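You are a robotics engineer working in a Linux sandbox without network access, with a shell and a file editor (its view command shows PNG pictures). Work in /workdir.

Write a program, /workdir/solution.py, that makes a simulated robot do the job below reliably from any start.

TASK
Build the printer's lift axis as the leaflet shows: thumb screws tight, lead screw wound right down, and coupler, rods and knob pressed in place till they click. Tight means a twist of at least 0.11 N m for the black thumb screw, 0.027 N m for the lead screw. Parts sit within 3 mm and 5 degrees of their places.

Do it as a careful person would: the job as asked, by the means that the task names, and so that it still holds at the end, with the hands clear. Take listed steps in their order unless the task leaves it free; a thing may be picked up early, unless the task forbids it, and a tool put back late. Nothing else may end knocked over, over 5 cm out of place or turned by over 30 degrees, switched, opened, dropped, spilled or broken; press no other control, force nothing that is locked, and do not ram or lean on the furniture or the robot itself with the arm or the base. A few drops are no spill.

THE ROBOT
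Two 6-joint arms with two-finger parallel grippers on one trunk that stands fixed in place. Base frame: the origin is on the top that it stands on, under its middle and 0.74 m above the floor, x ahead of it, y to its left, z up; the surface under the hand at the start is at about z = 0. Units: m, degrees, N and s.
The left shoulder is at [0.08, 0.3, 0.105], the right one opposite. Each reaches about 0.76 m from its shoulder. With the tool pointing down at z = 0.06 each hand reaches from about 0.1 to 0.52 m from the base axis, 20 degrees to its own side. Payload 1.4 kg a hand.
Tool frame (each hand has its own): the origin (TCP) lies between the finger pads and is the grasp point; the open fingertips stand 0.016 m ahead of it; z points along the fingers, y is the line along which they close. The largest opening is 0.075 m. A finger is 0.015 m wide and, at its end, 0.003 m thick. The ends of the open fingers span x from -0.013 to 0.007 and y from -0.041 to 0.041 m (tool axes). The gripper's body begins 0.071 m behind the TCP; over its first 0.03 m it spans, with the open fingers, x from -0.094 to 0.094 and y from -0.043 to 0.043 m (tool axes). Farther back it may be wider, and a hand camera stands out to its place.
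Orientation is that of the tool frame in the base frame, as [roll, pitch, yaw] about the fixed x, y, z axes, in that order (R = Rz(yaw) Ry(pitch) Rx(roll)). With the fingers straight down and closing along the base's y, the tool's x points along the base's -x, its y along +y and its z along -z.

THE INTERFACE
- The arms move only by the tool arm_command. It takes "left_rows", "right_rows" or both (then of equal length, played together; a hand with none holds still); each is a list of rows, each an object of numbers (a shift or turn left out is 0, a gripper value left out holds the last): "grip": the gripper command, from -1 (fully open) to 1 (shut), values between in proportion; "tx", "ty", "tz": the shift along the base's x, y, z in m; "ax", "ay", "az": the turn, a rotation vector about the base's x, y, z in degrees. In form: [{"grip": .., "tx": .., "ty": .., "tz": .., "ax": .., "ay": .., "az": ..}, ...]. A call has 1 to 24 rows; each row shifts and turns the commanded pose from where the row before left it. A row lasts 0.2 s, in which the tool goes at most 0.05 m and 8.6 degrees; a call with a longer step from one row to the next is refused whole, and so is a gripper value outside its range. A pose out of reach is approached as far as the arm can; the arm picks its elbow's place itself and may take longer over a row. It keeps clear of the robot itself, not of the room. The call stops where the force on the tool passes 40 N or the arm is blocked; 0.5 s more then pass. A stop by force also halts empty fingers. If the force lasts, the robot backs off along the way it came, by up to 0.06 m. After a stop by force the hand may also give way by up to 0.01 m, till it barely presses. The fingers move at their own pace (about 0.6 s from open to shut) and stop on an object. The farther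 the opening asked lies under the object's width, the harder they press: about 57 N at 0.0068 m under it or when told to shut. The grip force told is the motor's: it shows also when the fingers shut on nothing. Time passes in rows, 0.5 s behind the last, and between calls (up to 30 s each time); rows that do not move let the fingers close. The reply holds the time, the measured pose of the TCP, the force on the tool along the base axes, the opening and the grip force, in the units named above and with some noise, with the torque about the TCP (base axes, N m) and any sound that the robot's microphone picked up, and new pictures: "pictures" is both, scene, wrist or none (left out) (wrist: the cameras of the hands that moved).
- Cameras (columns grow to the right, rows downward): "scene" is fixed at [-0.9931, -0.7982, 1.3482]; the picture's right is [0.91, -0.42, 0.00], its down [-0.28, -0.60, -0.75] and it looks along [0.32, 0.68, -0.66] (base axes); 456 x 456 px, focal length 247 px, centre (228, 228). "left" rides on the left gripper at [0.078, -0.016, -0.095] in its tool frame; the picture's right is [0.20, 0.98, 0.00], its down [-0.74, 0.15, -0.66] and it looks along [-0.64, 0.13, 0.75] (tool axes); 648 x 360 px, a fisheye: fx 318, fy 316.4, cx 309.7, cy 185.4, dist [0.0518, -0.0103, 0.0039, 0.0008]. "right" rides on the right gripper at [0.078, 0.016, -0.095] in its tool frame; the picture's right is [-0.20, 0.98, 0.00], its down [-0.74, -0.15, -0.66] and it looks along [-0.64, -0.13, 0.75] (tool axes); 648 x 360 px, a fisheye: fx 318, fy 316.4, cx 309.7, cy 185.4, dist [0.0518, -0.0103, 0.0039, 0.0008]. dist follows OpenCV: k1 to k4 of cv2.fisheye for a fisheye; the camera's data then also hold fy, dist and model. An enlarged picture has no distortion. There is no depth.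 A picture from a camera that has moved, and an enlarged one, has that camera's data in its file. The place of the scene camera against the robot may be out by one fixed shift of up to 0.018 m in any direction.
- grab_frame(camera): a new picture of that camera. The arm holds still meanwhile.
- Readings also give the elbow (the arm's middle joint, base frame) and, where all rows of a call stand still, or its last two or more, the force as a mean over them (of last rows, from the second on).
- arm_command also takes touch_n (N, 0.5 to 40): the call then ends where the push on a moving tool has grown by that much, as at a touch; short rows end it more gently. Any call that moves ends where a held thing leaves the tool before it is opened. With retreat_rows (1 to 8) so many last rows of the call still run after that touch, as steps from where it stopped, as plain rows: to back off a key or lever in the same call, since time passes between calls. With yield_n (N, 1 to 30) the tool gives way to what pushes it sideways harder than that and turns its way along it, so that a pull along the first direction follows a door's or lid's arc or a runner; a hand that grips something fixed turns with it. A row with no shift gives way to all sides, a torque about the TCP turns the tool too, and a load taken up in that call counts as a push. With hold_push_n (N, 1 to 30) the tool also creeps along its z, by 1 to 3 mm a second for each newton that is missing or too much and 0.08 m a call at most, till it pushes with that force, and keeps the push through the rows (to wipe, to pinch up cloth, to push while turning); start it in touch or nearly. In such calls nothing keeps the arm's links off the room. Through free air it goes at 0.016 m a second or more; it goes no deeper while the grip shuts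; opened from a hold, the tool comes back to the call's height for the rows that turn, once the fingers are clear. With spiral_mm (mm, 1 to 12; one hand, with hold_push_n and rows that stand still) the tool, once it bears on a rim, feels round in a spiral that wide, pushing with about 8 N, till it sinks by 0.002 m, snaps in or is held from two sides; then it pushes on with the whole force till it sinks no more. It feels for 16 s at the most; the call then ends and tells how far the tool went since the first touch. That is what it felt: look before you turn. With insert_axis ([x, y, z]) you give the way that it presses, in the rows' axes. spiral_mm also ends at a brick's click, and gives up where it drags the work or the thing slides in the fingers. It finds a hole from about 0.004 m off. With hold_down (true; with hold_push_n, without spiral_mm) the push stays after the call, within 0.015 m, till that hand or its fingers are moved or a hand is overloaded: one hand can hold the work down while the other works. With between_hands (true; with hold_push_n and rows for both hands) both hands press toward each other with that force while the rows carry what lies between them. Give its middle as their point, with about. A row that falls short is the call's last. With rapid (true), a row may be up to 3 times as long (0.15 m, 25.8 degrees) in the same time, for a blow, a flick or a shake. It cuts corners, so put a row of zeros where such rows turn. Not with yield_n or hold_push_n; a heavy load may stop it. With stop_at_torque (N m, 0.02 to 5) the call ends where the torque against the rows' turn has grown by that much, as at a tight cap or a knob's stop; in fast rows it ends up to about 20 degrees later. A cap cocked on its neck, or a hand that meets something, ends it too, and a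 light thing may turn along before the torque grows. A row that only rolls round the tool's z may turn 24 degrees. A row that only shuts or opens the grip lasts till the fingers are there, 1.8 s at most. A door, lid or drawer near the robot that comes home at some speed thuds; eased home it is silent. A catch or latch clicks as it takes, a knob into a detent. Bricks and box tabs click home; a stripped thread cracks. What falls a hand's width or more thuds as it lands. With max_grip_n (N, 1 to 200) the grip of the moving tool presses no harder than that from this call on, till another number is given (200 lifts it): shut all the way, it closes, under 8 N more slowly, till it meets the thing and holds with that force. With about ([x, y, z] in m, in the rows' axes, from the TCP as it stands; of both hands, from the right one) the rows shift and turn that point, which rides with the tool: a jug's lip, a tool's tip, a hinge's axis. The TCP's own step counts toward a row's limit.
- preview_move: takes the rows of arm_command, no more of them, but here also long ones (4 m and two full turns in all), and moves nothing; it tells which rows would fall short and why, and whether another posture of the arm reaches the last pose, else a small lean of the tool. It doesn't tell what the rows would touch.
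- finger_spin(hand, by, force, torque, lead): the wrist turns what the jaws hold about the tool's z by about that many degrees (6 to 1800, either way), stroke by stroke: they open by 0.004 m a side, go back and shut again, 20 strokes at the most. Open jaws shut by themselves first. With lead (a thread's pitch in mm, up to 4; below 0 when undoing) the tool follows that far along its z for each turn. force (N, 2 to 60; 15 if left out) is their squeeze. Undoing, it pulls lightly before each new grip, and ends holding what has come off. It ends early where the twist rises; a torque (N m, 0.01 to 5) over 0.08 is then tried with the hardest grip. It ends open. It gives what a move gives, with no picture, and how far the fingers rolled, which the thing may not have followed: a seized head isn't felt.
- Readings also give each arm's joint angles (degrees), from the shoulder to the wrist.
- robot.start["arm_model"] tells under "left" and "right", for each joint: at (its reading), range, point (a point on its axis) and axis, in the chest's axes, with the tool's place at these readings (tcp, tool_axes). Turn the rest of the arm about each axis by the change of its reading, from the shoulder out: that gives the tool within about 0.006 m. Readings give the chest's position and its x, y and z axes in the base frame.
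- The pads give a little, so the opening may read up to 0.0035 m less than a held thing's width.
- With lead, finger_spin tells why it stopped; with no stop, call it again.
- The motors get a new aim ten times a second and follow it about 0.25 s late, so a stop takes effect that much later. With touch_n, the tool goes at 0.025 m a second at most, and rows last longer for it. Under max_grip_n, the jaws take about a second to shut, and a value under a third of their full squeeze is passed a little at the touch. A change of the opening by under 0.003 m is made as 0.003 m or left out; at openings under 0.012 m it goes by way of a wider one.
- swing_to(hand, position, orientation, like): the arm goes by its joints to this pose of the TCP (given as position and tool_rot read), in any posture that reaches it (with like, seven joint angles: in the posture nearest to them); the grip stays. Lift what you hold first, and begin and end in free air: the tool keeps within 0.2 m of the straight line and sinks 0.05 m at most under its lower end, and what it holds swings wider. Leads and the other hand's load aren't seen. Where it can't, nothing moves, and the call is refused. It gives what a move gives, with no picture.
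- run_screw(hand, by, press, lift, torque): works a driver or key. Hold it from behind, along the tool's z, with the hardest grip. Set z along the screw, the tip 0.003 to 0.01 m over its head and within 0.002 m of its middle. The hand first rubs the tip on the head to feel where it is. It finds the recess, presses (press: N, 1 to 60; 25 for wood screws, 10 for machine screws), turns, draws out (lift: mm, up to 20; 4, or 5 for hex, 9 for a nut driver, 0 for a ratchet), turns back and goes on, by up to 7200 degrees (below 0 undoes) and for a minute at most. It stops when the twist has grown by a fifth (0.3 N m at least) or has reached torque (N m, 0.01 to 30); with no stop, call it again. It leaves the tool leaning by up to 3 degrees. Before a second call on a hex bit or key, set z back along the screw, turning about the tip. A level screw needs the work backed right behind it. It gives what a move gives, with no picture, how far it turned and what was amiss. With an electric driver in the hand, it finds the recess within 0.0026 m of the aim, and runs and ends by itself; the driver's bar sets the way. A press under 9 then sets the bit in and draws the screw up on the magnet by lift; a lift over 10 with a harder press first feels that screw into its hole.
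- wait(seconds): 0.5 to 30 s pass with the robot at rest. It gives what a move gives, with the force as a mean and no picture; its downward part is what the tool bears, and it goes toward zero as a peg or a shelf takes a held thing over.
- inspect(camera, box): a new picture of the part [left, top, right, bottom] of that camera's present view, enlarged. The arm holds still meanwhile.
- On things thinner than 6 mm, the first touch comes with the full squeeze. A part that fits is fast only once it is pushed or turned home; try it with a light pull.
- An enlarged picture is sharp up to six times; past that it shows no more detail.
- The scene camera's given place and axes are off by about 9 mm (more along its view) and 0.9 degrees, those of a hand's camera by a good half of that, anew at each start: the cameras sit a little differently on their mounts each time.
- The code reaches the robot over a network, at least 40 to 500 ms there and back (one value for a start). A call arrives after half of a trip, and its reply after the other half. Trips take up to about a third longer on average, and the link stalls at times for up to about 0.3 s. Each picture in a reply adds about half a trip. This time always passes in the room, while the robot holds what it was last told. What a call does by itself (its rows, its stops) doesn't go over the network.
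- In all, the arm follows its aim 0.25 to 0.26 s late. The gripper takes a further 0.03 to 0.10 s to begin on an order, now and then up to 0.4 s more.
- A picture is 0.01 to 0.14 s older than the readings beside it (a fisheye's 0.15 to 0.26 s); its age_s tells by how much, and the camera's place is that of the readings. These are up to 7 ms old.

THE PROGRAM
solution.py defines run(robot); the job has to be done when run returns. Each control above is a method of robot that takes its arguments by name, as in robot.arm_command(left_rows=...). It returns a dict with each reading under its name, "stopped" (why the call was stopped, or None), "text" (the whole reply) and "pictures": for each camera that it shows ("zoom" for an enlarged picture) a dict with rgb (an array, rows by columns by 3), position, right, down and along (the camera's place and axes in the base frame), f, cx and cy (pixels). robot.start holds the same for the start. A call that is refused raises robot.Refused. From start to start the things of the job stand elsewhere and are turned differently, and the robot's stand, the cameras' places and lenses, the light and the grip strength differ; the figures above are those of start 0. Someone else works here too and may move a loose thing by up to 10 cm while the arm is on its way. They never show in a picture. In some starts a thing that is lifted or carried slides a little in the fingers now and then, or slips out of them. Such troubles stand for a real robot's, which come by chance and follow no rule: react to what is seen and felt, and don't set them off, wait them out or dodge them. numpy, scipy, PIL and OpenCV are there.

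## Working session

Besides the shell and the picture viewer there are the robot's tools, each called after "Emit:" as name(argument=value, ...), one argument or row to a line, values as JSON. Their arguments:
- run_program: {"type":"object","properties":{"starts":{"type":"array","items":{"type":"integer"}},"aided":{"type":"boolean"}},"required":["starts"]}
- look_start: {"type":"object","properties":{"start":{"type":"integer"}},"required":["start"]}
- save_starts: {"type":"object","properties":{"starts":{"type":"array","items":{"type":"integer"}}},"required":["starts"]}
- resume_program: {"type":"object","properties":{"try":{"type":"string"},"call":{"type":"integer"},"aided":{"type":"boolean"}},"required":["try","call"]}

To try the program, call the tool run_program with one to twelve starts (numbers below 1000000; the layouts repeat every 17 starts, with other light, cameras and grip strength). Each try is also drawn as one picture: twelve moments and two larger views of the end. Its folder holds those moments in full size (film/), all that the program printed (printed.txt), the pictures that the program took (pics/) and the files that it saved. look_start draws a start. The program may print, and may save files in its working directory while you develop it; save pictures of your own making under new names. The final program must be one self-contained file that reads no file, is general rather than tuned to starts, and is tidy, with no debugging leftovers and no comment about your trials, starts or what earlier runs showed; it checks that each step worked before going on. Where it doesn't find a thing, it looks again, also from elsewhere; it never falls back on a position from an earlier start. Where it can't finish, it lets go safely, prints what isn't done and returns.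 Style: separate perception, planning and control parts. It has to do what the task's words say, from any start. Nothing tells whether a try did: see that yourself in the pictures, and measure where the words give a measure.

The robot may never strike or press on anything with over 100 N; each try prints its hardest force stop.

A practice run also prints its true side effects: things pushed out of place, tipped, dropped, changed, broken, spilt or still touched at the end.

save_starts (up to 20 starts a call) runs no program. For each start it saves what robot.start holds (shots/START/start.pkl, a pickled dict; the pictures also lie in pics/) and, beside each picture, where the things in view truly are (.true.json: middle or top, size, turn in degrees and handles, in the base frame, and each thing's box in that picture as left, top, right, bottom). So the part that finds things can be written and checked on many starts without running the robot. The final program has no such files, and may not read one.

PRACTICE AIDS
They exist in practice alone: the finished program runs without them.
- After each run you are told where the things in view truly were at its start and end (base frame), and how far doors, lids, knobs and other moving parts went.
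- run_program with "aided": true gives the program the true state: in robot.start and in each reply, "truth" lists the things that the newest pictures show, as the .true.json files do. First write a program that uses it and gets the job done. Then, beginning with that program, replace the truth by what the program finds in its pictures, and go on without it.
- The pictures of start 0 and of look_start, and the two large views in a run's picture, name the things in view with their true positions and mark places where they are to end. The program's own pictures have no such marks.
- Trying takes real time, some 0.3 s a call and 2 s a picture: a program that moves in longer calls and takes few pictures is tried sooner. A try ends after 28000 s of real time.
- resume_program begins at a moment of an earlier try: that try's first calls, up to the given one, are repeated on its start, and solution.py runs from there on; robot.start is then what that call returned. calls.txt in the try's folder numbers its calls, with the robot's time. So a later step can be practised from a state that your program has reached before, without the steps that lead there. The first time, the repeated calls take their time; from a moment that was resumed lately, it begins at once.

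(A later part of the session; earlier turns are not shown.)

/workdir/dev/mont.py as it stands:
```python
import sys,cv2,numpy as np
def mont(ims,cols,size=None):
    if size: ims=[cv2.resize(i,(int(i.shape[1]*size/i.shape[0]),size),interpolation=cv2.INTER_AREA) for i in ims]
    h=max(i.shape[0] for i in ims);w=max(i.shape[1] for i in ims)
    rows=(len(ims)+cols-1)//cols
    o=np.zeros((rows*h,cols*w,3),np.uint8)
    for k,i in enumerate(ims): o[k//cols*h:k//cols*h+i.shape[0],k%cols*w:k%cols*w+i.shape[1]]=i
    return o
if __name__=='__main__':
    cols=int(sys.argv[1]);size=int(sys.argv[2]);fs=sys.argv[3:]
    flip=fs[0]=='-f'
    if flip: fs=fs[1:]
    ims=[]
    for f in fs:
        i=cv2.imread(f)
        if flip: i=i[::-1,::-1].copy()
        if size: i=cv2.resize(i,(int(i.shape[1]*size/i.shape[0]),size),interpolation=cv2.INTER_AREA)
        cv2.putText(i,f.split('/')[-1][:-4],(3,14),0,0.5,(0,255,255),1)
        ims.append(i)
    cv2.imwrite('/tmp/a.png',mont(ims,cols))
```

View /tmp/a.png

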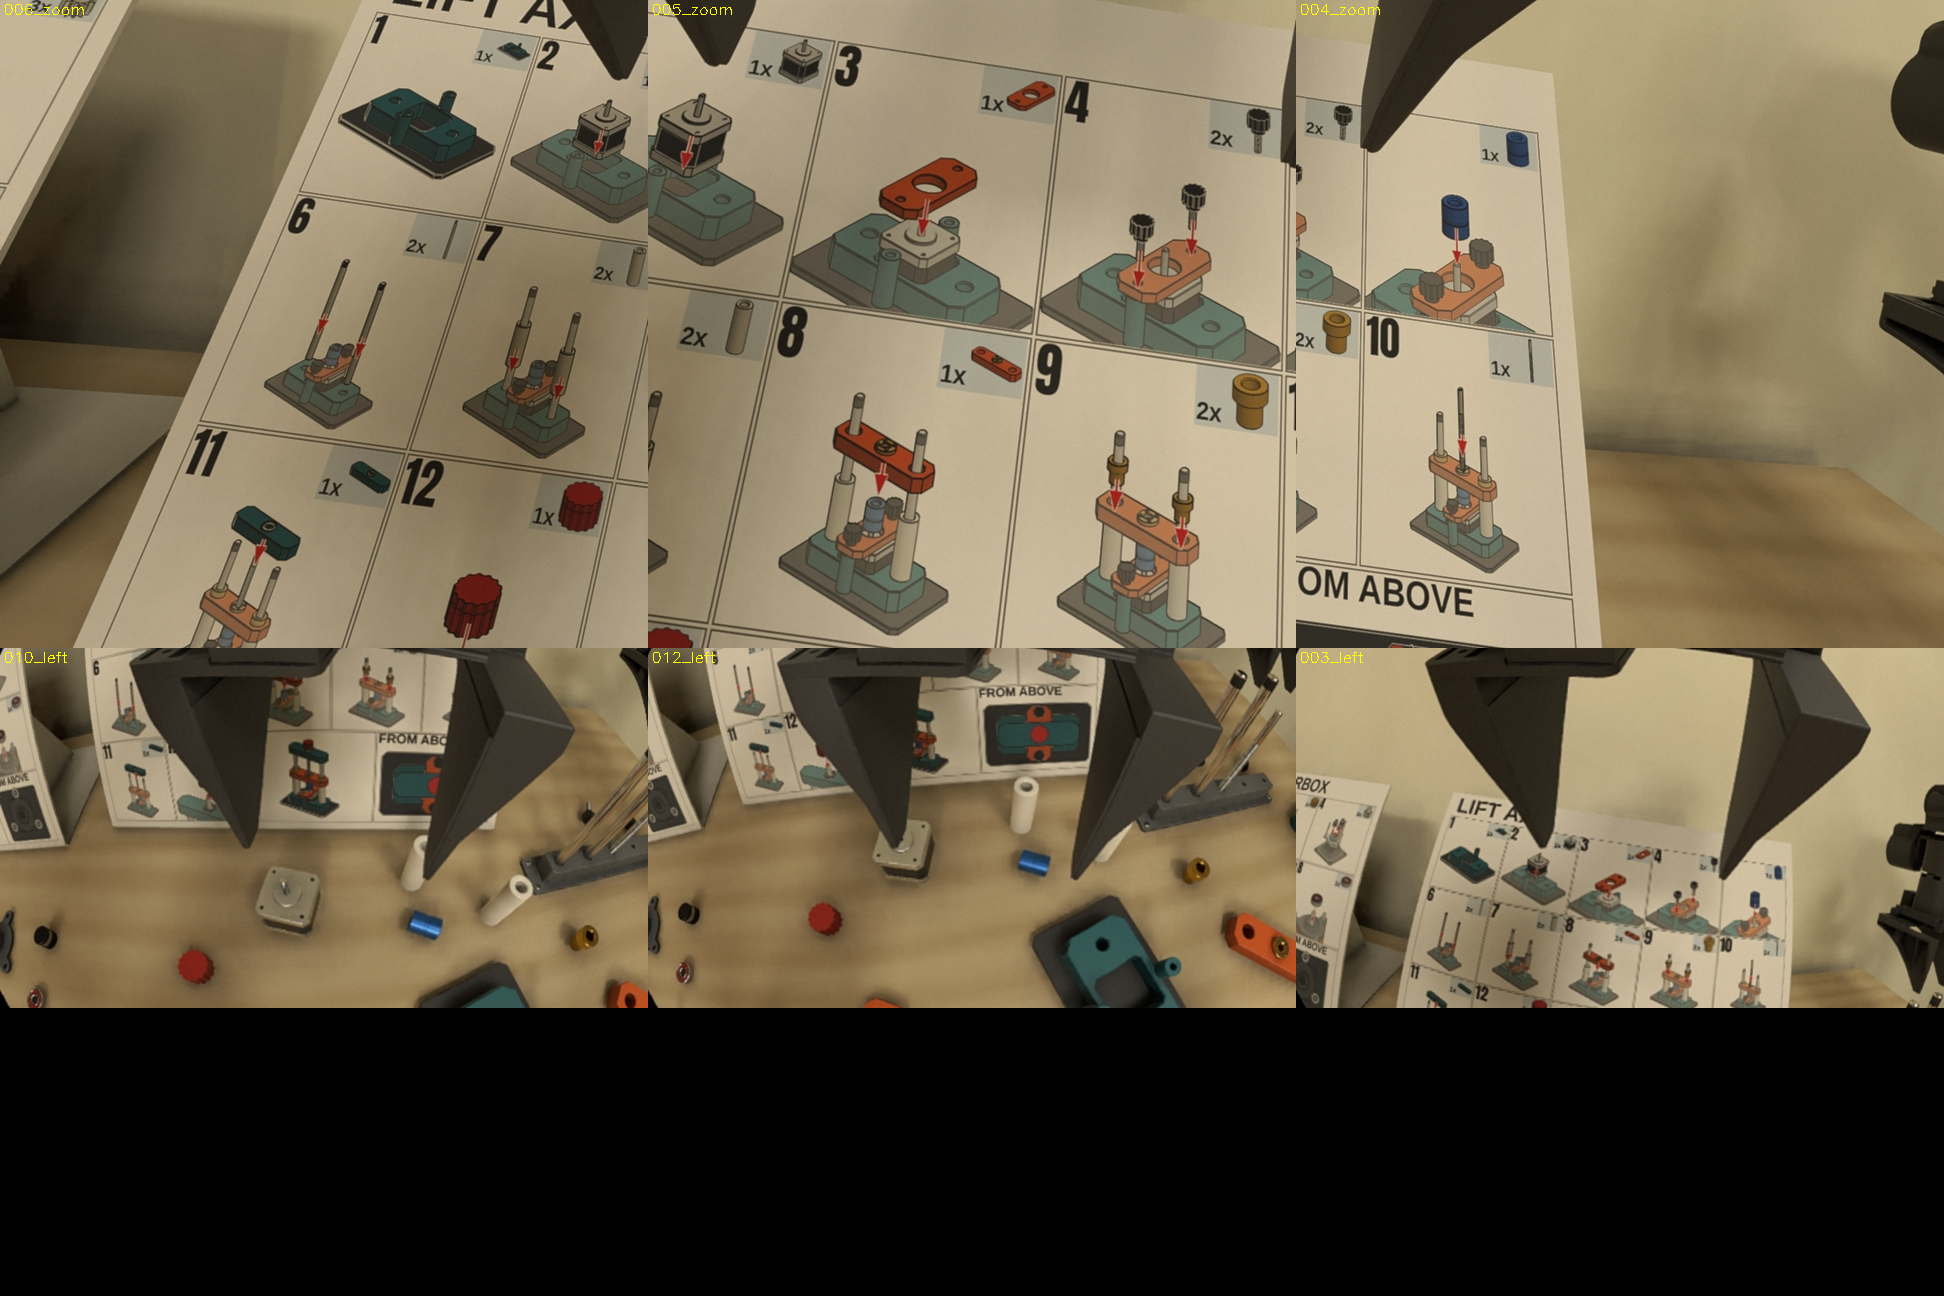

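```bash
cd /workdir
cat > dev/base0.py <<'E'
import numpy as np, cv2, pickle, time
from scipy.spatial.transform import Rotation as Rot
np.set_printoptions(precision=4, suppress=True, linewidth=200)
DOWN = np.diag([-1.0, 1.0, -1.0])
X, Y, Z = np.eye(3)
def unit(v): v=np.asarray(v,float); return v/np.linalg.norm(v)
def rot(axis, deg):
    return cv2.Rodrigues(unit(axis) * np.radians(deg))[0]
def rvec(R): return Rot.from_matrix(R).as_rotvec(degrees=True)
PTS=np.array([[0.06,0,0.064],[0.08,0,0.105],[0.08,0,0.369],[0.02,0,0.614],[0.02,0,0.688],[0.02,0,0.723]])
TCP0=np.array([0.064,0,0.8544])
AX=np.array([Z,Y,Y,Y,X,Z])
LO=np.array([-148,-88,2,-88,-88,-118.]);HI=np.array([173,118,175,88,88,118.])
SIDE={'left':1,'right':-1}
def q_of(h,a):
    q=np.array([a[0],a[1],a[3],a[4],a[5]-90,a[6]],float)
    if h=='left': q[[0,4,5]]*=-1
    return q
def fk(h,q,full=False):
    R=np.eye(3);p=PTS[0]+[0,0.3*SIDE[h],0];P=[];A=[]
    for i in range(6):
        P.append(p);A.append(R@AX[i])
        R=R@rot(AX[i],q[i]);p=p+R@((PTS[i+1] if i<5 else TCP0)-PTS[i])
    return (p,R,np.array(P),np.array(A)) if full else (p,R)
def ik(h,p,R):
    w=np.asarray(p)-R@(TCP0-PTS[4])-[0.06,0.3*SIDE[h],0]
    a=np.arctan2(w[1],w[0]);M=rot(Z,-np.degrees(a))@R
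    pit,q5,q6=Rot.from_matrix(M).as_euler('YXZ');pit%=2*np.pi
    u=np.hypot(w[0],w[1])-0.02-0.074*np.sin(pit);v=w[2]-0.105-0.074*np.cos(pit)
    l1,l2=0.264,np.hypot(0.06,0.245);c=(u*u+v*v-l1*l1-l2*l2)/(2*l1*l2)
    if abs(c)>1: return None
    e=np.arccos(c);q2=np.arctan2(u,v)-np.arctan2(l2*np.sin(e),l1+l2*np.cos(e));q3=e+np.arctan2(0.06,0.245)
    return np.degrees([a,q2,q3,pit-q2-q3,q5,q6])
def margin(h,p,R):
    q=ik(h,p,R)
    return -99 if q is None else min((q-LO).min(),(HI-q).min(),q[2]-25)
CAMP={'left':np.array([0.078,-0.016,-0.095]),'right':np.array([0.078,0.016,-0.095])}
def proj(cam, P):
    d = np.asarray(P) - cam['position']
    v = np.array([d @ cam['right'], d @ cam['down'], d @ cam['along']])
    if 'dist' not in cam: return np.array([cam['cx']+cam['f']*v[0]/v[2],cam['cy']+cam['f']*v[1]/v[2]]).T
    r = np.hypot(v[0], v[1]); th = np.arctan2(r, v[2]); k = cam['dist']
    td = th * (1 + k[0]*th**2 + k[1]*th**4 + k[2]*th**6 + k[3]*th**8)
    return np.array([cam['cx'] + cam['f'] * td * v[0] / r, cam['cy'] + cam['fy'] * td * v[1] / r]).T
class Bot:
    def __init__(s, robot):
        s.r = robot; s.last = robot.start; s.n = 0; s.log=[]
    def pose(s, h):
        return np.array(s.last[h + '_position']), Rot.from_euler('xyz', s.last[h + '_tool_rot'], degrees=True).as_matrix()
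    def q(s,h): return q_of(h,s.last[h+'_joint angles'])
    def upd(s, rep):
        s.last = {**s.last, **rep}
        return rep
    def rows(s,h,rows,**kw):
        while rows:
            rep = s.upd(s.r.arm_command(**{h + '_rows': rows[:24]}, **kw)); rows = rows[24:]
            if rep['stopped']: print('STOP', rep['stopped']); break
        return rep
    def move(s, h, p, R=None, grip=None, step=0.04, astep=8.0, joint=False, **kw):
        p0, R0 = s.pose(h)
        R = R0 if R is None else R
        d = np.asarray(p) - p0
        rv = rvec(R @ R0.T)
        n = max(1, int(np.ceil(max(np.linalg.norm(d) / step, np.linalg.norm(rv) / astep))))
        if joint:
            qa,qb=ik(h,p0,R0),ik(h,p,R)
            while True:
                W=[fk(h,qa+(qb-qa)*t) for t in np.linspace(0,1,n+1)]
                D=[np.r_[b[0]-a[0],rvec(b[1]@a[1].T)] for a,b in zip(W,W[1:])]
                if max(max(np.linalg.norm(x[:3])/step,np.linalg.norm(x[3:])/astep) for x in D)<=1: break
                n+=1
        else: D=[np.r_[d,rv]/n]*n
        rows=[dict(zip(('tx','ty','tz','ax','ay','az'),map(float,x))) for x in D]
        if grip is not None:
            for r in rows: r['grip'] = grip
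        rep=s.rows(h,rows,**kw)
        p1, R1 = s.pose(h)
        print(h, 'to', np.asarray(p), 'err', ((p1 - p) * 1000).round(1), rvec(R1 @ R.T).round(1), 'F', rep[h + '_wrist_force'], 'q', s.q(h).round(1))
        return rep
    def snap(s,h,name='',P=None,rad=0.03):
        if P is None: rep=s.r.grab_frame(camera=h); pic=rep['pictures'][h]; setattr(s,'cam_'+h,pic)
        else:
            cam=getattr(s,'cam_'+h); c=proj(cam,P); k=max(20,rad*cam['f']/np.linalg.norm(P-cam['position']))
            H,W=cam['rgb'].shape[:2]
            rep=s.r.inspect(camera=h,box=[int(max(0,c[0]-k)),int(max(0,c[1]-k)),int(min(W,c[0]+k)),int(min(H,c[1]+k))]); pic=rep['pictures']['zoom']
        s.log.append(dict(name=name,h=h,pic=pic,state={k:v for k,v in s.last.items() if k not in('pictures','arm_model','text')},truth=rep.get('truth')))
        return pic
    def dump(s): pickle.dump(s.log,open('log.pkl','wb'))
def look_pose(h,T,dist,az,el,up=14,zmin=0.11):
    """camera at dist from T, looking along azimuth az, el below horizon; T appears 'up' deg beyond fingers"""
    best=None
    R=rot(Z,az-11.5*SIDE[h])@rot(Y,el-up-49)@DOWN
    d=np.array([np.cos(np.radians(az))*np.cos(np.radians(el)),np.sin(np.radians(az))*np.cos(np.radians(el)),-np.sin(np.radians(el))])
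    return np.asarray(T)-d*dist-R@CAMP[h],R
E
cat > /tmp/t.py <<'E'
import sys; sys.path.insert(0,'/workdir/dev')
from base0 import *
d=pickle.load(open('shots/9/start.pkl','rb'))
for h in SIDE:
    q=q_of(h,d[h+'_joint angles']);p,R=fk(h,q);print(q,p,d[h+'_position'],Rot.from_matrix(R).as_euler('xyz',degrees=True),d[h+'_tool_rot'],ik(h,p,R))
print(ik('left',[0.31,0.16,0.30],rot(Z,-14)@rot(Y,-48)@DOWN))
print('max z by r (rows) and tilt')
for r in np.arange(0.1,0.6,0.05):
    o=[]
    for t in (0,3,5,10,20,30,45,60,90):
        zs=[z for z in np.arange(0,0.6,0.002) if margin('right',[0.06+r,-0.3,z],rot(Y,-t)@DOWN)>1]
        o.append(f'{min(zs):.2f}-{max(zs):.3f}' if zs else '    -     ')
    print(f'{r:.2f}',*o)
E
python3 /tmp/t.py
```

```text
[-0.5 25.3 76.2 79.5  0.4 -0.6] [0.3967 0.2954 0.114 ] [0.3967, 0.2954, 0.1138] [-179.6105   -1.0041 -179.8999] [-179.6, -1.0, -179.9] [-0.5 25.3 76.2 79.5  0.4 -0.6]
[-61.9  19.7  81.6  77.2   0.5 -61.5] [ 0.1877 -0.6244  0.1239] [0.1878, -0.6243, 0.124] [-178.4432    0.2764  179.5972] [-178.5, 0.2, 179.7] [-61.9  19.7  81.6  77.2   0.5 -61.5]
[-36.468  -18.8066  88.642   64.4207 -16.4994 -15.4681]
max z by r (rows) and tilt
0.10 0.00-0.144 0.00-0.150 0.00-0.154 0.00-0.164 0.00-0.188 0.00-0.218 0.07-0.282     -          -     
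0.15 0.00-0.164 0.00-0.172 0.00-0.178 0.00-0.192 0.00-0.224 0.00-0.260 0.00-0.328 0.11-0.408     -     
0.20 0.00-0.174 0.00-0.184 0.00-0.190 0.00-0.208 0.00-0.244 0.00-0.286 0.00-0.356 0.04-0.432 0.23-0.570
0.25 0.00-0.174 0.00-0.186 0.00-0.192 0.00-0.212 0.00-0.254 0.00-0.298 0.00-0.370 0.03-0.444 0.15-0.574
0.30 0.00-0.164 0.00-0.178 0.00-0.186 0.00-0.210 0.00-0.256 0.00-0.302 0.00-0.376 0.00-0.448 0.14-0.572
0.35 0.00-0.142 0.00-0.158 0.00-0.170 0.00-0.196 0.00-0.246 0.00-0.296 0.00-0.370 0.00-0.438 0.08-0.566
0.40 0.00-0.108 0.00-0.126 0.00-0.140 0.00-0.170 0.00-0.226 0.00-0.280 0.00-0.356 0.00-0.422 0.08-0.554
0.45 0.00-0.046 0.00-0.072 0.00-0.090 0.00-0.126 0.00-0.192 0.00-0.250 0.00-0.326 0.00-0.398 0.06-0.536
0.50     -          -          -      0.00-0.038 0.00-0.128 0.00-0.198 0.00-0.286 0.00-0.366 0.03-0.514
0.55     -          -          -          -      0.00-0.018 0.00-0.124 0.00-0.236 0.00-0.326 0.00-0.484
```

```bash
cd /workdir; cat > solution.py <<'E'
import sys; sys.path.insert(0,'/workdir/dev')
from base0 import *
def view(b,h,T,items,dist=0.2,el=65,daz=0,up=14):
    T=np.array(T,float)
    az=np.degrees(np.arctan2(T[1]-0.3*SIDE[h],T[0]-0.06))+daz
    p,R=look_pose(h,T,dist,az,el,up)
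    m=margin(h,p,R)
    print('view',T,p,m)
    if m<0: return
    b.move(h,p,R,joint=True)
    b.snap(h,'full')
    for n,P,r in items: b.snap(h,n,np.array(P,float),r)
def run(robot):
    b = Bot(robot); t0=time.time()
    b.move('left',[0.33,0.25,0.2],rot(Y,-15)@DOWN)
    view(b,'left',[0.27,0.22,0.01],[('knob',[0.261,0.246,0.009],0.02),('motor',[0.309,0.166,0.03],0.04)],0.22,55)
    view(b,'left',[0.3,0.06,0.01],[('coupler',[0.281,0.059,0.01],0.02),('sleeve',[0.326,0.059,0.03],0.04),('motor',[0.309,0.166,0.03],0.04)],0.22,45,25)
    view(b,'left',[0.156,0.019,0.02],[('foot',[0.156,0.019,0.02],0.085),('foot',[0.156,0.019,0.02],0.04),('bush',[0.032,0.071,0.012],0.02)],0.22,70)
    view(b,'left',[0.156,0.019,0.02],[('foot',[0.156,0.019,0.02],0.085),('bush',[0.032,0.071,0.012],0.02)],0.25,40)
    view(b,'left',[0.151,0.213,0.004],[('strap',[0.151,0.213,0.004],0.045)],0.2,75,up=22)
    b.move('left',[0.25,0.05,0.25],rot(Z,-60)@rot(Y,-55)@DOWN,joint=True)
    b.snap('left','full')
    b.snap('left','grip',np.array([0.38,-0.295,0.17]),0.13)
    b.snap('left','rods',np.array([0.312,-0.128,0.09]),0.1)
    b.snap('left','rods',np.array([0.312,-0.128,0.15]),0.04)
    b.snap('left','rods',np.array([0.312,-0.128,0.03]),0.06)
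    b.move('left',[0.3,0.25,0.2],rot(Y,-20)@DOWN,joint=True)
    b.move('right',[0.33,-0.3,0.2],rot(Y,-15)@DOWN)
    view(b,'right',[0.36,-0.27,0.01],[('screw',[0.36,-0.27,0.009],0.022),('screw',[0.379,-0.193,0.009],0.022),('lead',[0.312,-0.17,0.04],0.04),('lead',[0.312,-0.17,0.1],0.045)],0.2,55)
    view(b,'right',[0.26,-0.348,0.01],[('top',[0.26,-0.348,0.01],0.065)],0.2,65)
    view(b,'right',[0.134,-0.15,0.01],[('carriage',[0.134,-0.15,0.01],0.065),('carriage',[0.134,-0.15,0.02],0.02),('bush',[0.234,-0.089,0.012],0.02)],0.2,70)
    b.dump(); print('wall',time.time()-t0,len(b.log))
E
```

```text
(no output)
```

Emit:
run_program(
  starts=[0],
)

```text
start 0: the program ran to its end; ended at 23 s after 44 calls; force stops 1, the hardest at 50 N; side effects: la lead is still touched; picture: runs/005_start0/film.png
truly, at the start (base frame, m): axis foot middle [0.156, 0.019, 0.023], turned -165.0 degrees; lift motor middle [0.309, 0.166, 0.03], turned 72.0 degrees; stop sleeve middle [0.326, 0.059, 0.03], turned -61.0 degrees; stop sleeve middle [0.282, -0.007, 0.03], turned -164.0 degrees; brass bushing middle [0.234, -0.089, 0.012], turned -109.0 degrees; lift carriage middle [0.134, -0.15, 0.01], turned -134.0 degrees; top block middle [0.26, -0.348, 0.009], turned 107.0 degrees; black thumb screw middle [0.379, -0.193, 0.009], turned -34.0 degrees; guide rod middle [0.312, -0.086, 0.09], turned 90.0 degrees; black thumb screw middle [0.36, -0.27, 0.009], turned -49.0 degrees; guide rod middle [0.312, -0.128, 0.09], turned 90.0 degrees; shaft coupler middle [0.281, 0.059, 0.01], turned 1.0 degrees; lead screw middle [0.312, -0.17, 0.073], turned 90.0 degrees; jog knob middle [0.261, 0.246, 0.009], turned 16.0 degrees; leaflet middle [0.489, 0.155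, 0.133], turned -96.0 degrees; filament drive wheel middle [0.28, 0.422, 0.009], turned 90.0 degrees
truly, at the end (base frame, m): axis foot middle [0.156, 0.019, 0.023], turned -165.0 degrees; lift motor middle [0.309, 0.166, 0.03], turned 72.0 degrees; motor strap middle [0.151, 0.213, 0.004], turned -117.0 degrees; stop sleeve middle [0.326, 0.059, 0.03], turned -61.0 degrees; stop sleeve middle [0.282, -0.007, 0.03], turned -164.0 degrees; brass bushing middle [0.234, -0.089, 0.012], turned -109.0 degrees; lift carriage middle [0.134, -0.15, 0.01], turned -134.0 degrees; top block middle [0.26, -0.348, 0.009], turned 107.0 degrees; black thumb screw middle [0.379, -0.193, 0.009], turned -34.0 degrees; guide rod middle [0.312, -0.086, 0.09], turned 90.0 degrees; black thumb screw middle [0.36, -0.27, 0.009], turned -49.0 degrees; guide rod middle [0.312, -0.128, 0.09], turned 90.0 degrees; shaft coupler middle [0.281, 0.059, 0.01], turned 1.0 degrees; lead screw middle [0.308, -0.167, 0.073], turned 81.0 degrees; jog knob middle [0.261, 0.246, 0.009], turned 16.0 degrees; leaflet middle [0.489, 0.155, 0.133], turned -96.0 degrees
left to [0.33 0.25 0.2 ] err [ 0.9  0.3 -1.2] [-0.2  0.1 -0.4] F [2.5, -0.7, 2.1] q [-10.2  -1.   87.9  78.5  -2.3  -9.6]
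view [0.27 0.22 0.01] [0.2371 0.23   0.107 ] 21.430439234237653
left to [0.2371 0.23   0.107 ] err [ 0.7 -0.9  2. ] [0.5 0.2 1.1] F [0.5, -0.7, 0.7] q [-23.  -15.2 120.5  67.1   0.8   8.3]
view [0.3  0.06 0.01] [0.2505 0.0727 0.0993] 34.97906786365323
left to [0.2505 0.0727 0.0993] err [-5.9  3.5 -3.9] [-0.   0.4 -1.2] F [0.1, 0.5, -0.8] q [-51.   -2.2 112.9  52.3  -5.3 -17.5]
view [0.156 0.019 0.02 ] [0.156  0.027  0.1229] 4.269872288671891
left to [0.156  0.027  0.1229] err [5.  0.  4.2] [-0.9 -0.9  0.8] F [-0.8, 2.1, -1.5] q [-72.1  19.   83.2  83.6  -1.8   9.5]
view [0.156 0.019 0.02 ] [0.1239 0.0943 0.1237] 30.53782697480878
left to [0.1239 0.0943 0.1237] err [ 0.7 -3.8  2.8] [ 0.6 -0.  -0. ] F [-0.1, -1.2, 1.3] q [-71.8 -22.9 122.7  58.1   4.   10.1]
view [0.151 0.213 0.004] [0.1673 0.1994 0.097 ] 14.04631417142798
left to [0.1673 0.1994 0.097 ] err [-1.4 -2.8 -2.4] [-1.5 -0.3 -1.3] F [0.7, -0.6, 0.8] q [-46.9 -15.  125.   72.7   0.2   9.5]
left to [0.25 0.05 0.25] err [ 0.8  9.5 -8.6] [2.1 1.4 0.7] F [-1.6, 0.1, -1.4] q [-47.5 -25.6 111.   42.8   9.5   7.1]
left to [0.3  0.25 0.2 ] err [-1.1 -6.2  6.2] [-0.9 -1.7 -0.8] F [-0.4, -0.4, 0.3] q [-13.7 -13.1  97.5  74.2  -3.8 -12.4]
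right to [ 0.33 -0.3   0.2 ] err [-0.7  1.  -1.3] [ 0.2  0.1 -0.1] F [1.0, 0.3, 0.6] q [ 0.1 -2.5 89.4 78.2 -0.1  0.3]
view [ 0.36 -0.27  0.01] [ 0.337  -0.2699  0.0906] 27.273256005437233
right to [ 0.337  -0.2699  0.0906] err [ 2.8 -4.3  1.9] [-0.3 -0.8 -0.8] F [1.5, 0.2, 0.8] q [  6.2   3.8 107.2  60.3  -1.1 -10.2]
view [ 0.26  -0.348  0.01 ] [ 0.2518 -0.3469  0.0936] 17.963292126457986
right to [ 0.2518 -0.3469  0.0936] err [ 1.9  3.4 -2.9] [0.7 0.3 1.6] F [-0.9, 0.3, -0.2] q [-10.7  -3.8 116.5  69.7  -0.3 -10.2]
view [ 0.134 -0.15   0.01 ] [ 0.136  -0.1518  0.0941] 13.925479204199974
STOP stopped in row 10 (right hand): the force on the tool passed its limit at 50 N (the readings are from after the stop); the commanded pose is now the measured one
right to [ 0.136  -0.1518  0.0941] err [ 80.2 -64.   -1.5] [ -9.5 -16.  -28. ] F [2.5, -1.0, 0.9] q [ 45.5  -5.2 120.7  71.9  18.5   0.8]
wall 22.952059984207153 32
```

```bash
cd /workdir; cd runs/005*; cat printed.txt; cat > /workdir/dev/ml.py <<'E'
import sys,pickle,cv2,numpy as np
sys.path.insert(0,'/workdir/dev')
from mont import mont
import glob
d=glob.glob('/workdir/runs/'+sys.argv[1]+'*')[0]
L=pickle.load(open(d+'/log.pkl','rb'))
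if len(sys.argv)==2: print([(i,l['name']) for i,l in enumerate(L)]); sys.exit()
cols,size=int(sys.argv[2]),int(sys.argv[3]);ims=[]
for k in sys.argv[4:]:
    l=L[int(k)];i=l['pic']['rgb'][::-1,::-1,::-1].copy()
    if size: i=cv2.resize(i,(int(i.shape[1]*size/i.shape[0]),size),interpolation=cv2.INTER_AREA)
    cv2.putText(i,k+' '+l['name'],(3,14),0,0.5,(0,255,255),1);ims.append(i)
cv2.imwrite('/tmp/a.png',mont(ims,cols))
E
python3 /workdir/dev/ml.py 005
```

```text
left to [0.33 0.25 0.2 ] err [ 0.9  0.3 -1.2] [-0.2  0.1 -0.4] F [2.5, -0.7, 2.1] q [-10.2  -1.   87.9  78.5  -2.3  -9.6]
view [0.27 0.22 0.01] [0.2371 0.23   0.107 ] 21.430439234237653
left to [0.2371 0.23   0.107 ] err [ 0.7 -0.9  2. ] [0.5 0.2 1.1] F [0.5, -0.7, 0.7] q [-23.  -15.2 120.5  67.1   0.8   8.3]
view [0.3  0.06 0.01] [0.2505 0.0727 0.0993] 34.97906786365323
left to [0.2505 0.0727 0.0993] err [-5.9  3.5 -3.9] [-0.   0.4 -1.2] F [0.1, 0.5, -0.8] q [-51.   -2.2 112.9  52.3  -5.3 -17.5]
view [0.156 0.019 0.02 ] [0.156  0.027  0.1229] 4.269872288671891
left to [0.156  0.027  0.1229] err [5.  0.  4.2] [-0.9 -0.9  0.8] F [-0.8, 2.1, -1.5] q [-72.1  19.   83.2  83.6  -1.8   9.5]
view [0.156 0.019 0.02 ] [0.1239 0.0943 0.1237] 30.53782697480878
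left to [0.1239 0.0943 0.1237] err [ 0.7 -3.8  2.8] [ 0.6 -0.  -0. ] F [-0.1, -1.2, 1.3] q [-71.8 -22.9 122.7  58.1   4.   10.1]
view [0.151 0.213 0.004] [0.1673 0.1994 0.097 ] 14.04631417142798
left to [0.1673 0.1994 0.097 ] err [-1.4 -2.8 -2.4] [-1.5 -0.3 -1.3] F [0.7, -0.6, 0.8] q [-46.9 -15.  125.   72.7   0.2   9.5]
left to [0.25 0.05 0.25] err [ 0.8  9.5 -8.6] [2.1 1.4 0.7] F [-1.6, 0.1, -1.4] q [-47.5 -25.6 111.   42.8   9.5   7.1]
left to [0.3  0.25 0.2 ] err [-1.1 -6.2  6.2] [-0.9 -1.7 -0.8] F [-0.4, -0.4, 0.3] q [-13.7 -13.1  97.5  74.2  -3.8 -12.4]
right to [ 0.33 -0.3   0.2 ] err [-0.7  1.  -1.3] [ 0.2  0.1 -0.1] F [1.0, 0.3, 0.6] q [ 0.1 -2.5 89.4 78.2 -0.1  0.3]
view [ 0.36 -0.27  0.01] [ 0.337  -0.2699  0.0906] 27.273256005437233
right to [ 0.337  -0.2699  0.0906] err [ 2.8 -4.3  1.9] [-0.3 -0.8 -0.8] F [1.5, 0.2, 0.8] q [  6.2   3.8 107.2  60.3  -1.1 -10.2]
view [ 0.26  -0.348  0.01 ] [ 0.2518 -0.3469  0.0936] 17.963292126457986
right to [ 0.2518 -0.3469  0.0936] err [ 1.9  3.4 -2.9] [0.7 0.3 1.6] F [-0.9, 0.3, -0.2] q [-10.7  -3.8 116.5  69.7  -0.3 -10.2]
view [ 0.134 -0.15   0.01 ] [ 0.136  -0.1518  0.0941] 13.925479204199974
STOP stopped in row 10 (right hand): the force on the tool passed its limit at 50 N (the readings are from after the stop); the commanded pose is now the measured one
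right to [ 0.136  -0.1518  0.0941] err [ 80.2 -64.   -1.5] [ -9.5 -16.  -28. ] F [2.5, -1.0, 0.9] q [ 45.5  -5.2 120.7  71.9  18.5   0.8]
wall 22.952059984207153 32
[(0, 'full'), (1, 'knob'), (2, 'motor'), (3, 'full'), (4, 'coupler'), (5, 'sleeve'), (6, 'motor'), (7, 'full'), (8, 'foot'), (9, 'foot'), (10, 'bush'), (11, 'full'), (12, 'foot'), (13, 'bush'), (14, 'full'), (15, 'strap'), (16, 'full'), (17, 'grip'), (18, 'rods'), (19, 'rods'), (20, 'rods'), (21, 'full'), (22, 'screw'), (23, 'screw'), (24, 'lead'), (25, 'lead'), (26, 'full'), (27, 'top'), (28, 'full'), (29, 'carriage'), (30, 'carriage'), (31, 'bush')]
```

```bash
cd /workdir; python3 dev/ml.py 005 3 600 8 12 17 18 19 20; cp /tmp/a.png /tmp/b.png;  python3 dev/ml.py 005 4 450 1 2 4 5 10 15 22 23 24 25 27 29
```

```text
(no output)
```

View /tmp/b.png

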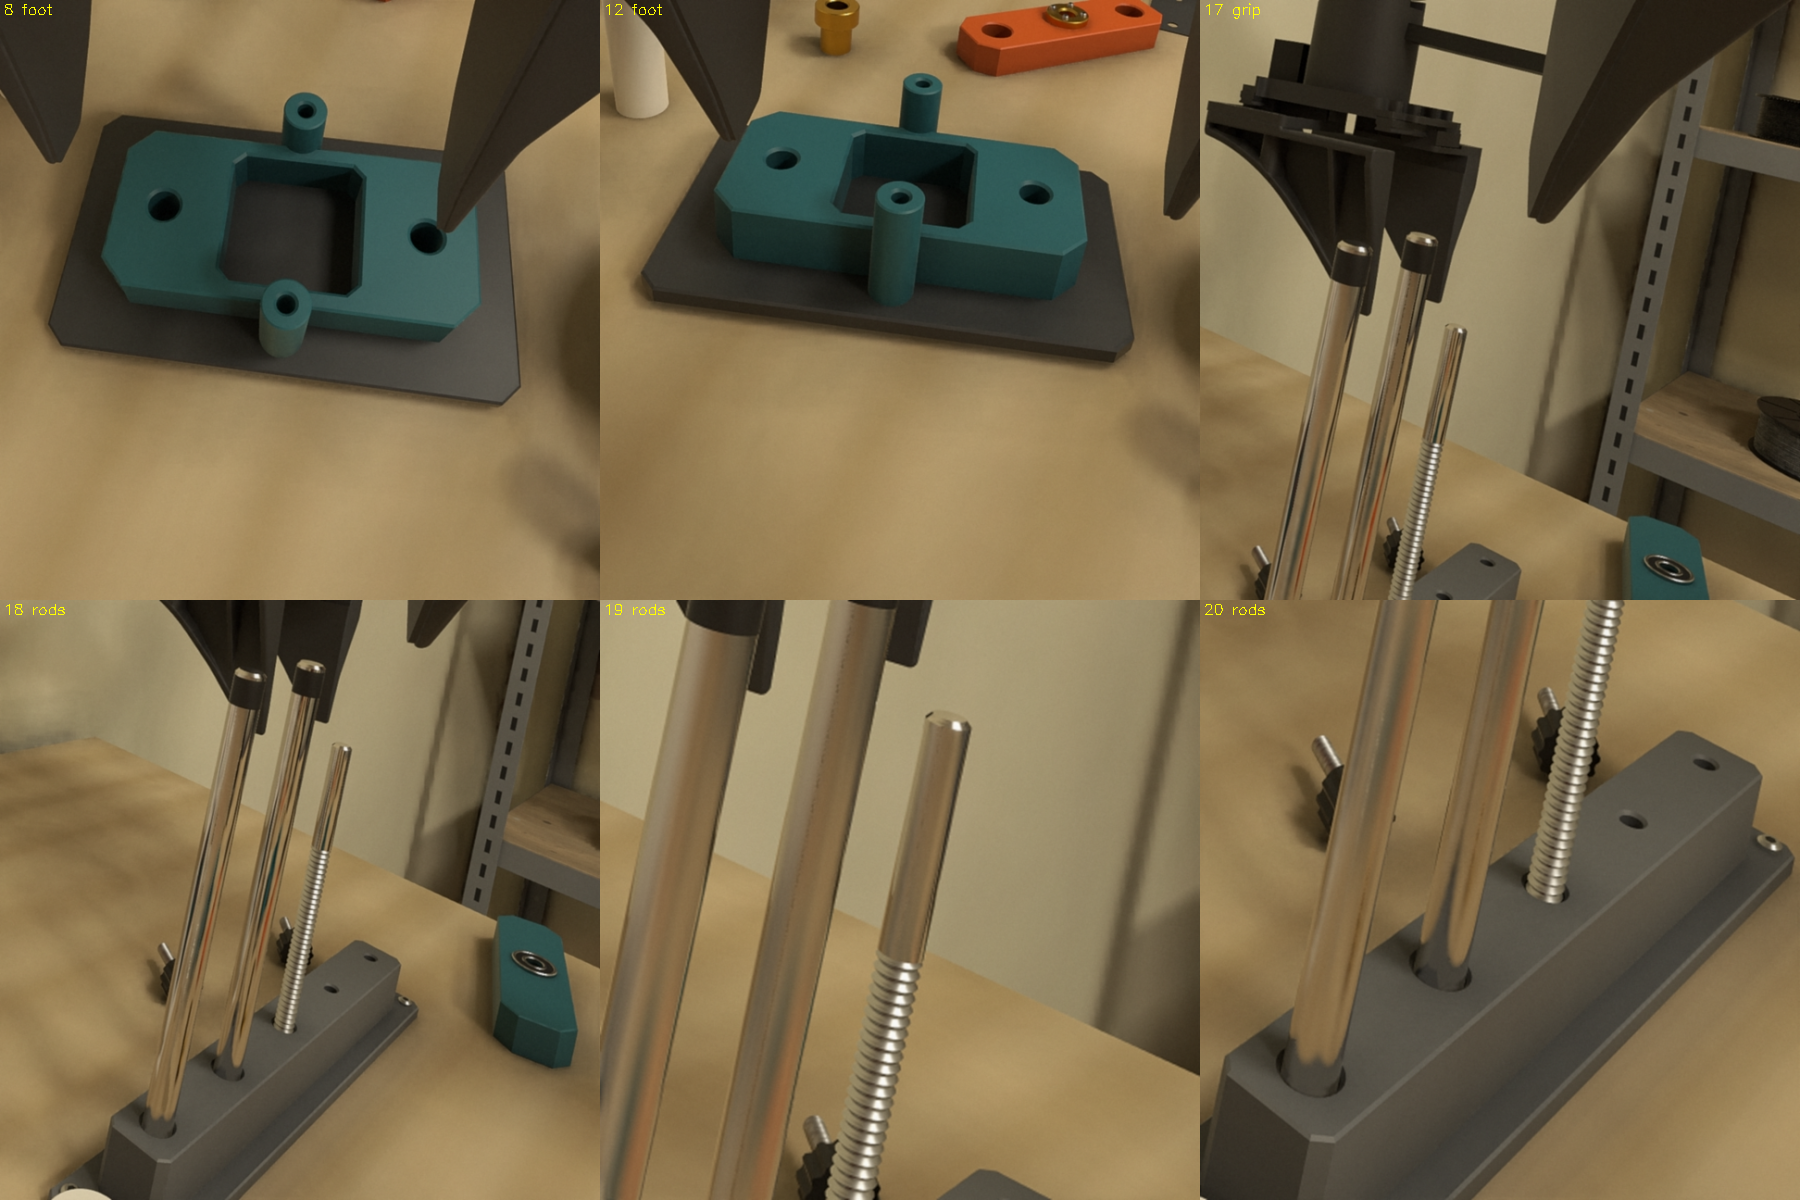

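View /tmp/a.png

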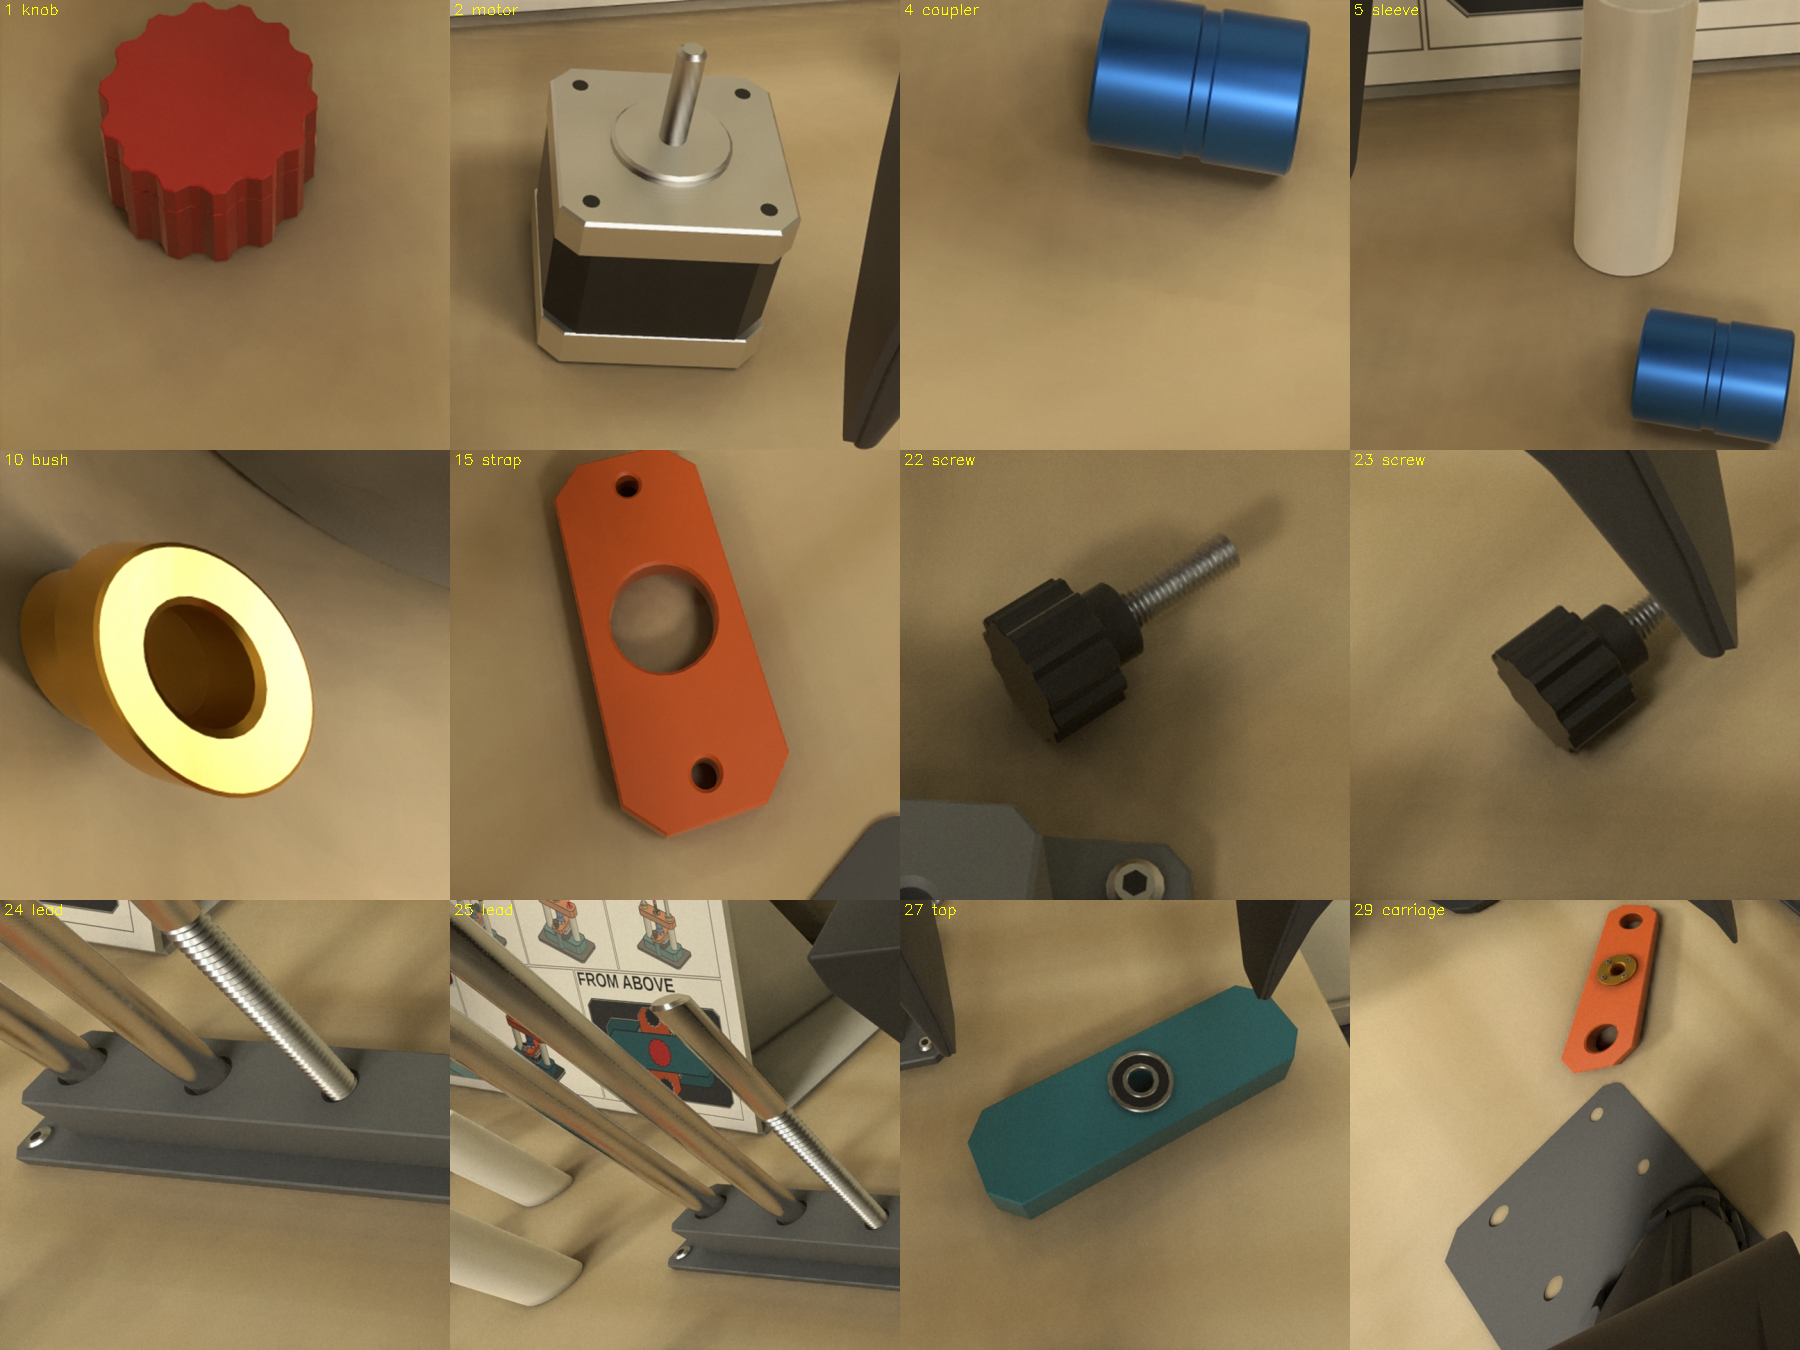

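```bash
cd /workdir; cat > solution.py <<'E'
import sys; sys.path.insert(0,'/workdir/dev')
from base0 import *
def run(robot):
    b = Bot(robot); t0=time.time(); h='right'
    b.move(h,[0.3,-0.33,0.14],DOWN)
    p0,R0=b.pose(h); q0=b.q(h)
    def step(tag,rows,**kw):
        rep=b.rows(h,rows,**kw); p,R=b.pose(h)
        print(tag,'t',rep['clock'],'p',((p-p0)*1000).round(1),'r',rvec(R@R0.T).round(1),'q',(b.q(h)-q0).round(1),'F',rep[h+'_wrist_force'],rep[h+'_moment'])
    for i in range(2): step('zero',[{}])
    for k in ('tx','ty','tz'):
        for i in range(7): step(k+'+1',[{k:0.001}])
        for i in range(7): step(k+'-1',[{k:-0.001}])
    step('wait',[{}]*10)
    for k in ('tx','ty','tz'):
        step(k+'+10',[{k:0.01}]); step(k+'-10',[{k:-0.01}])
    print('wall',time.time()-t0)
E
```

```text
(no output)
```

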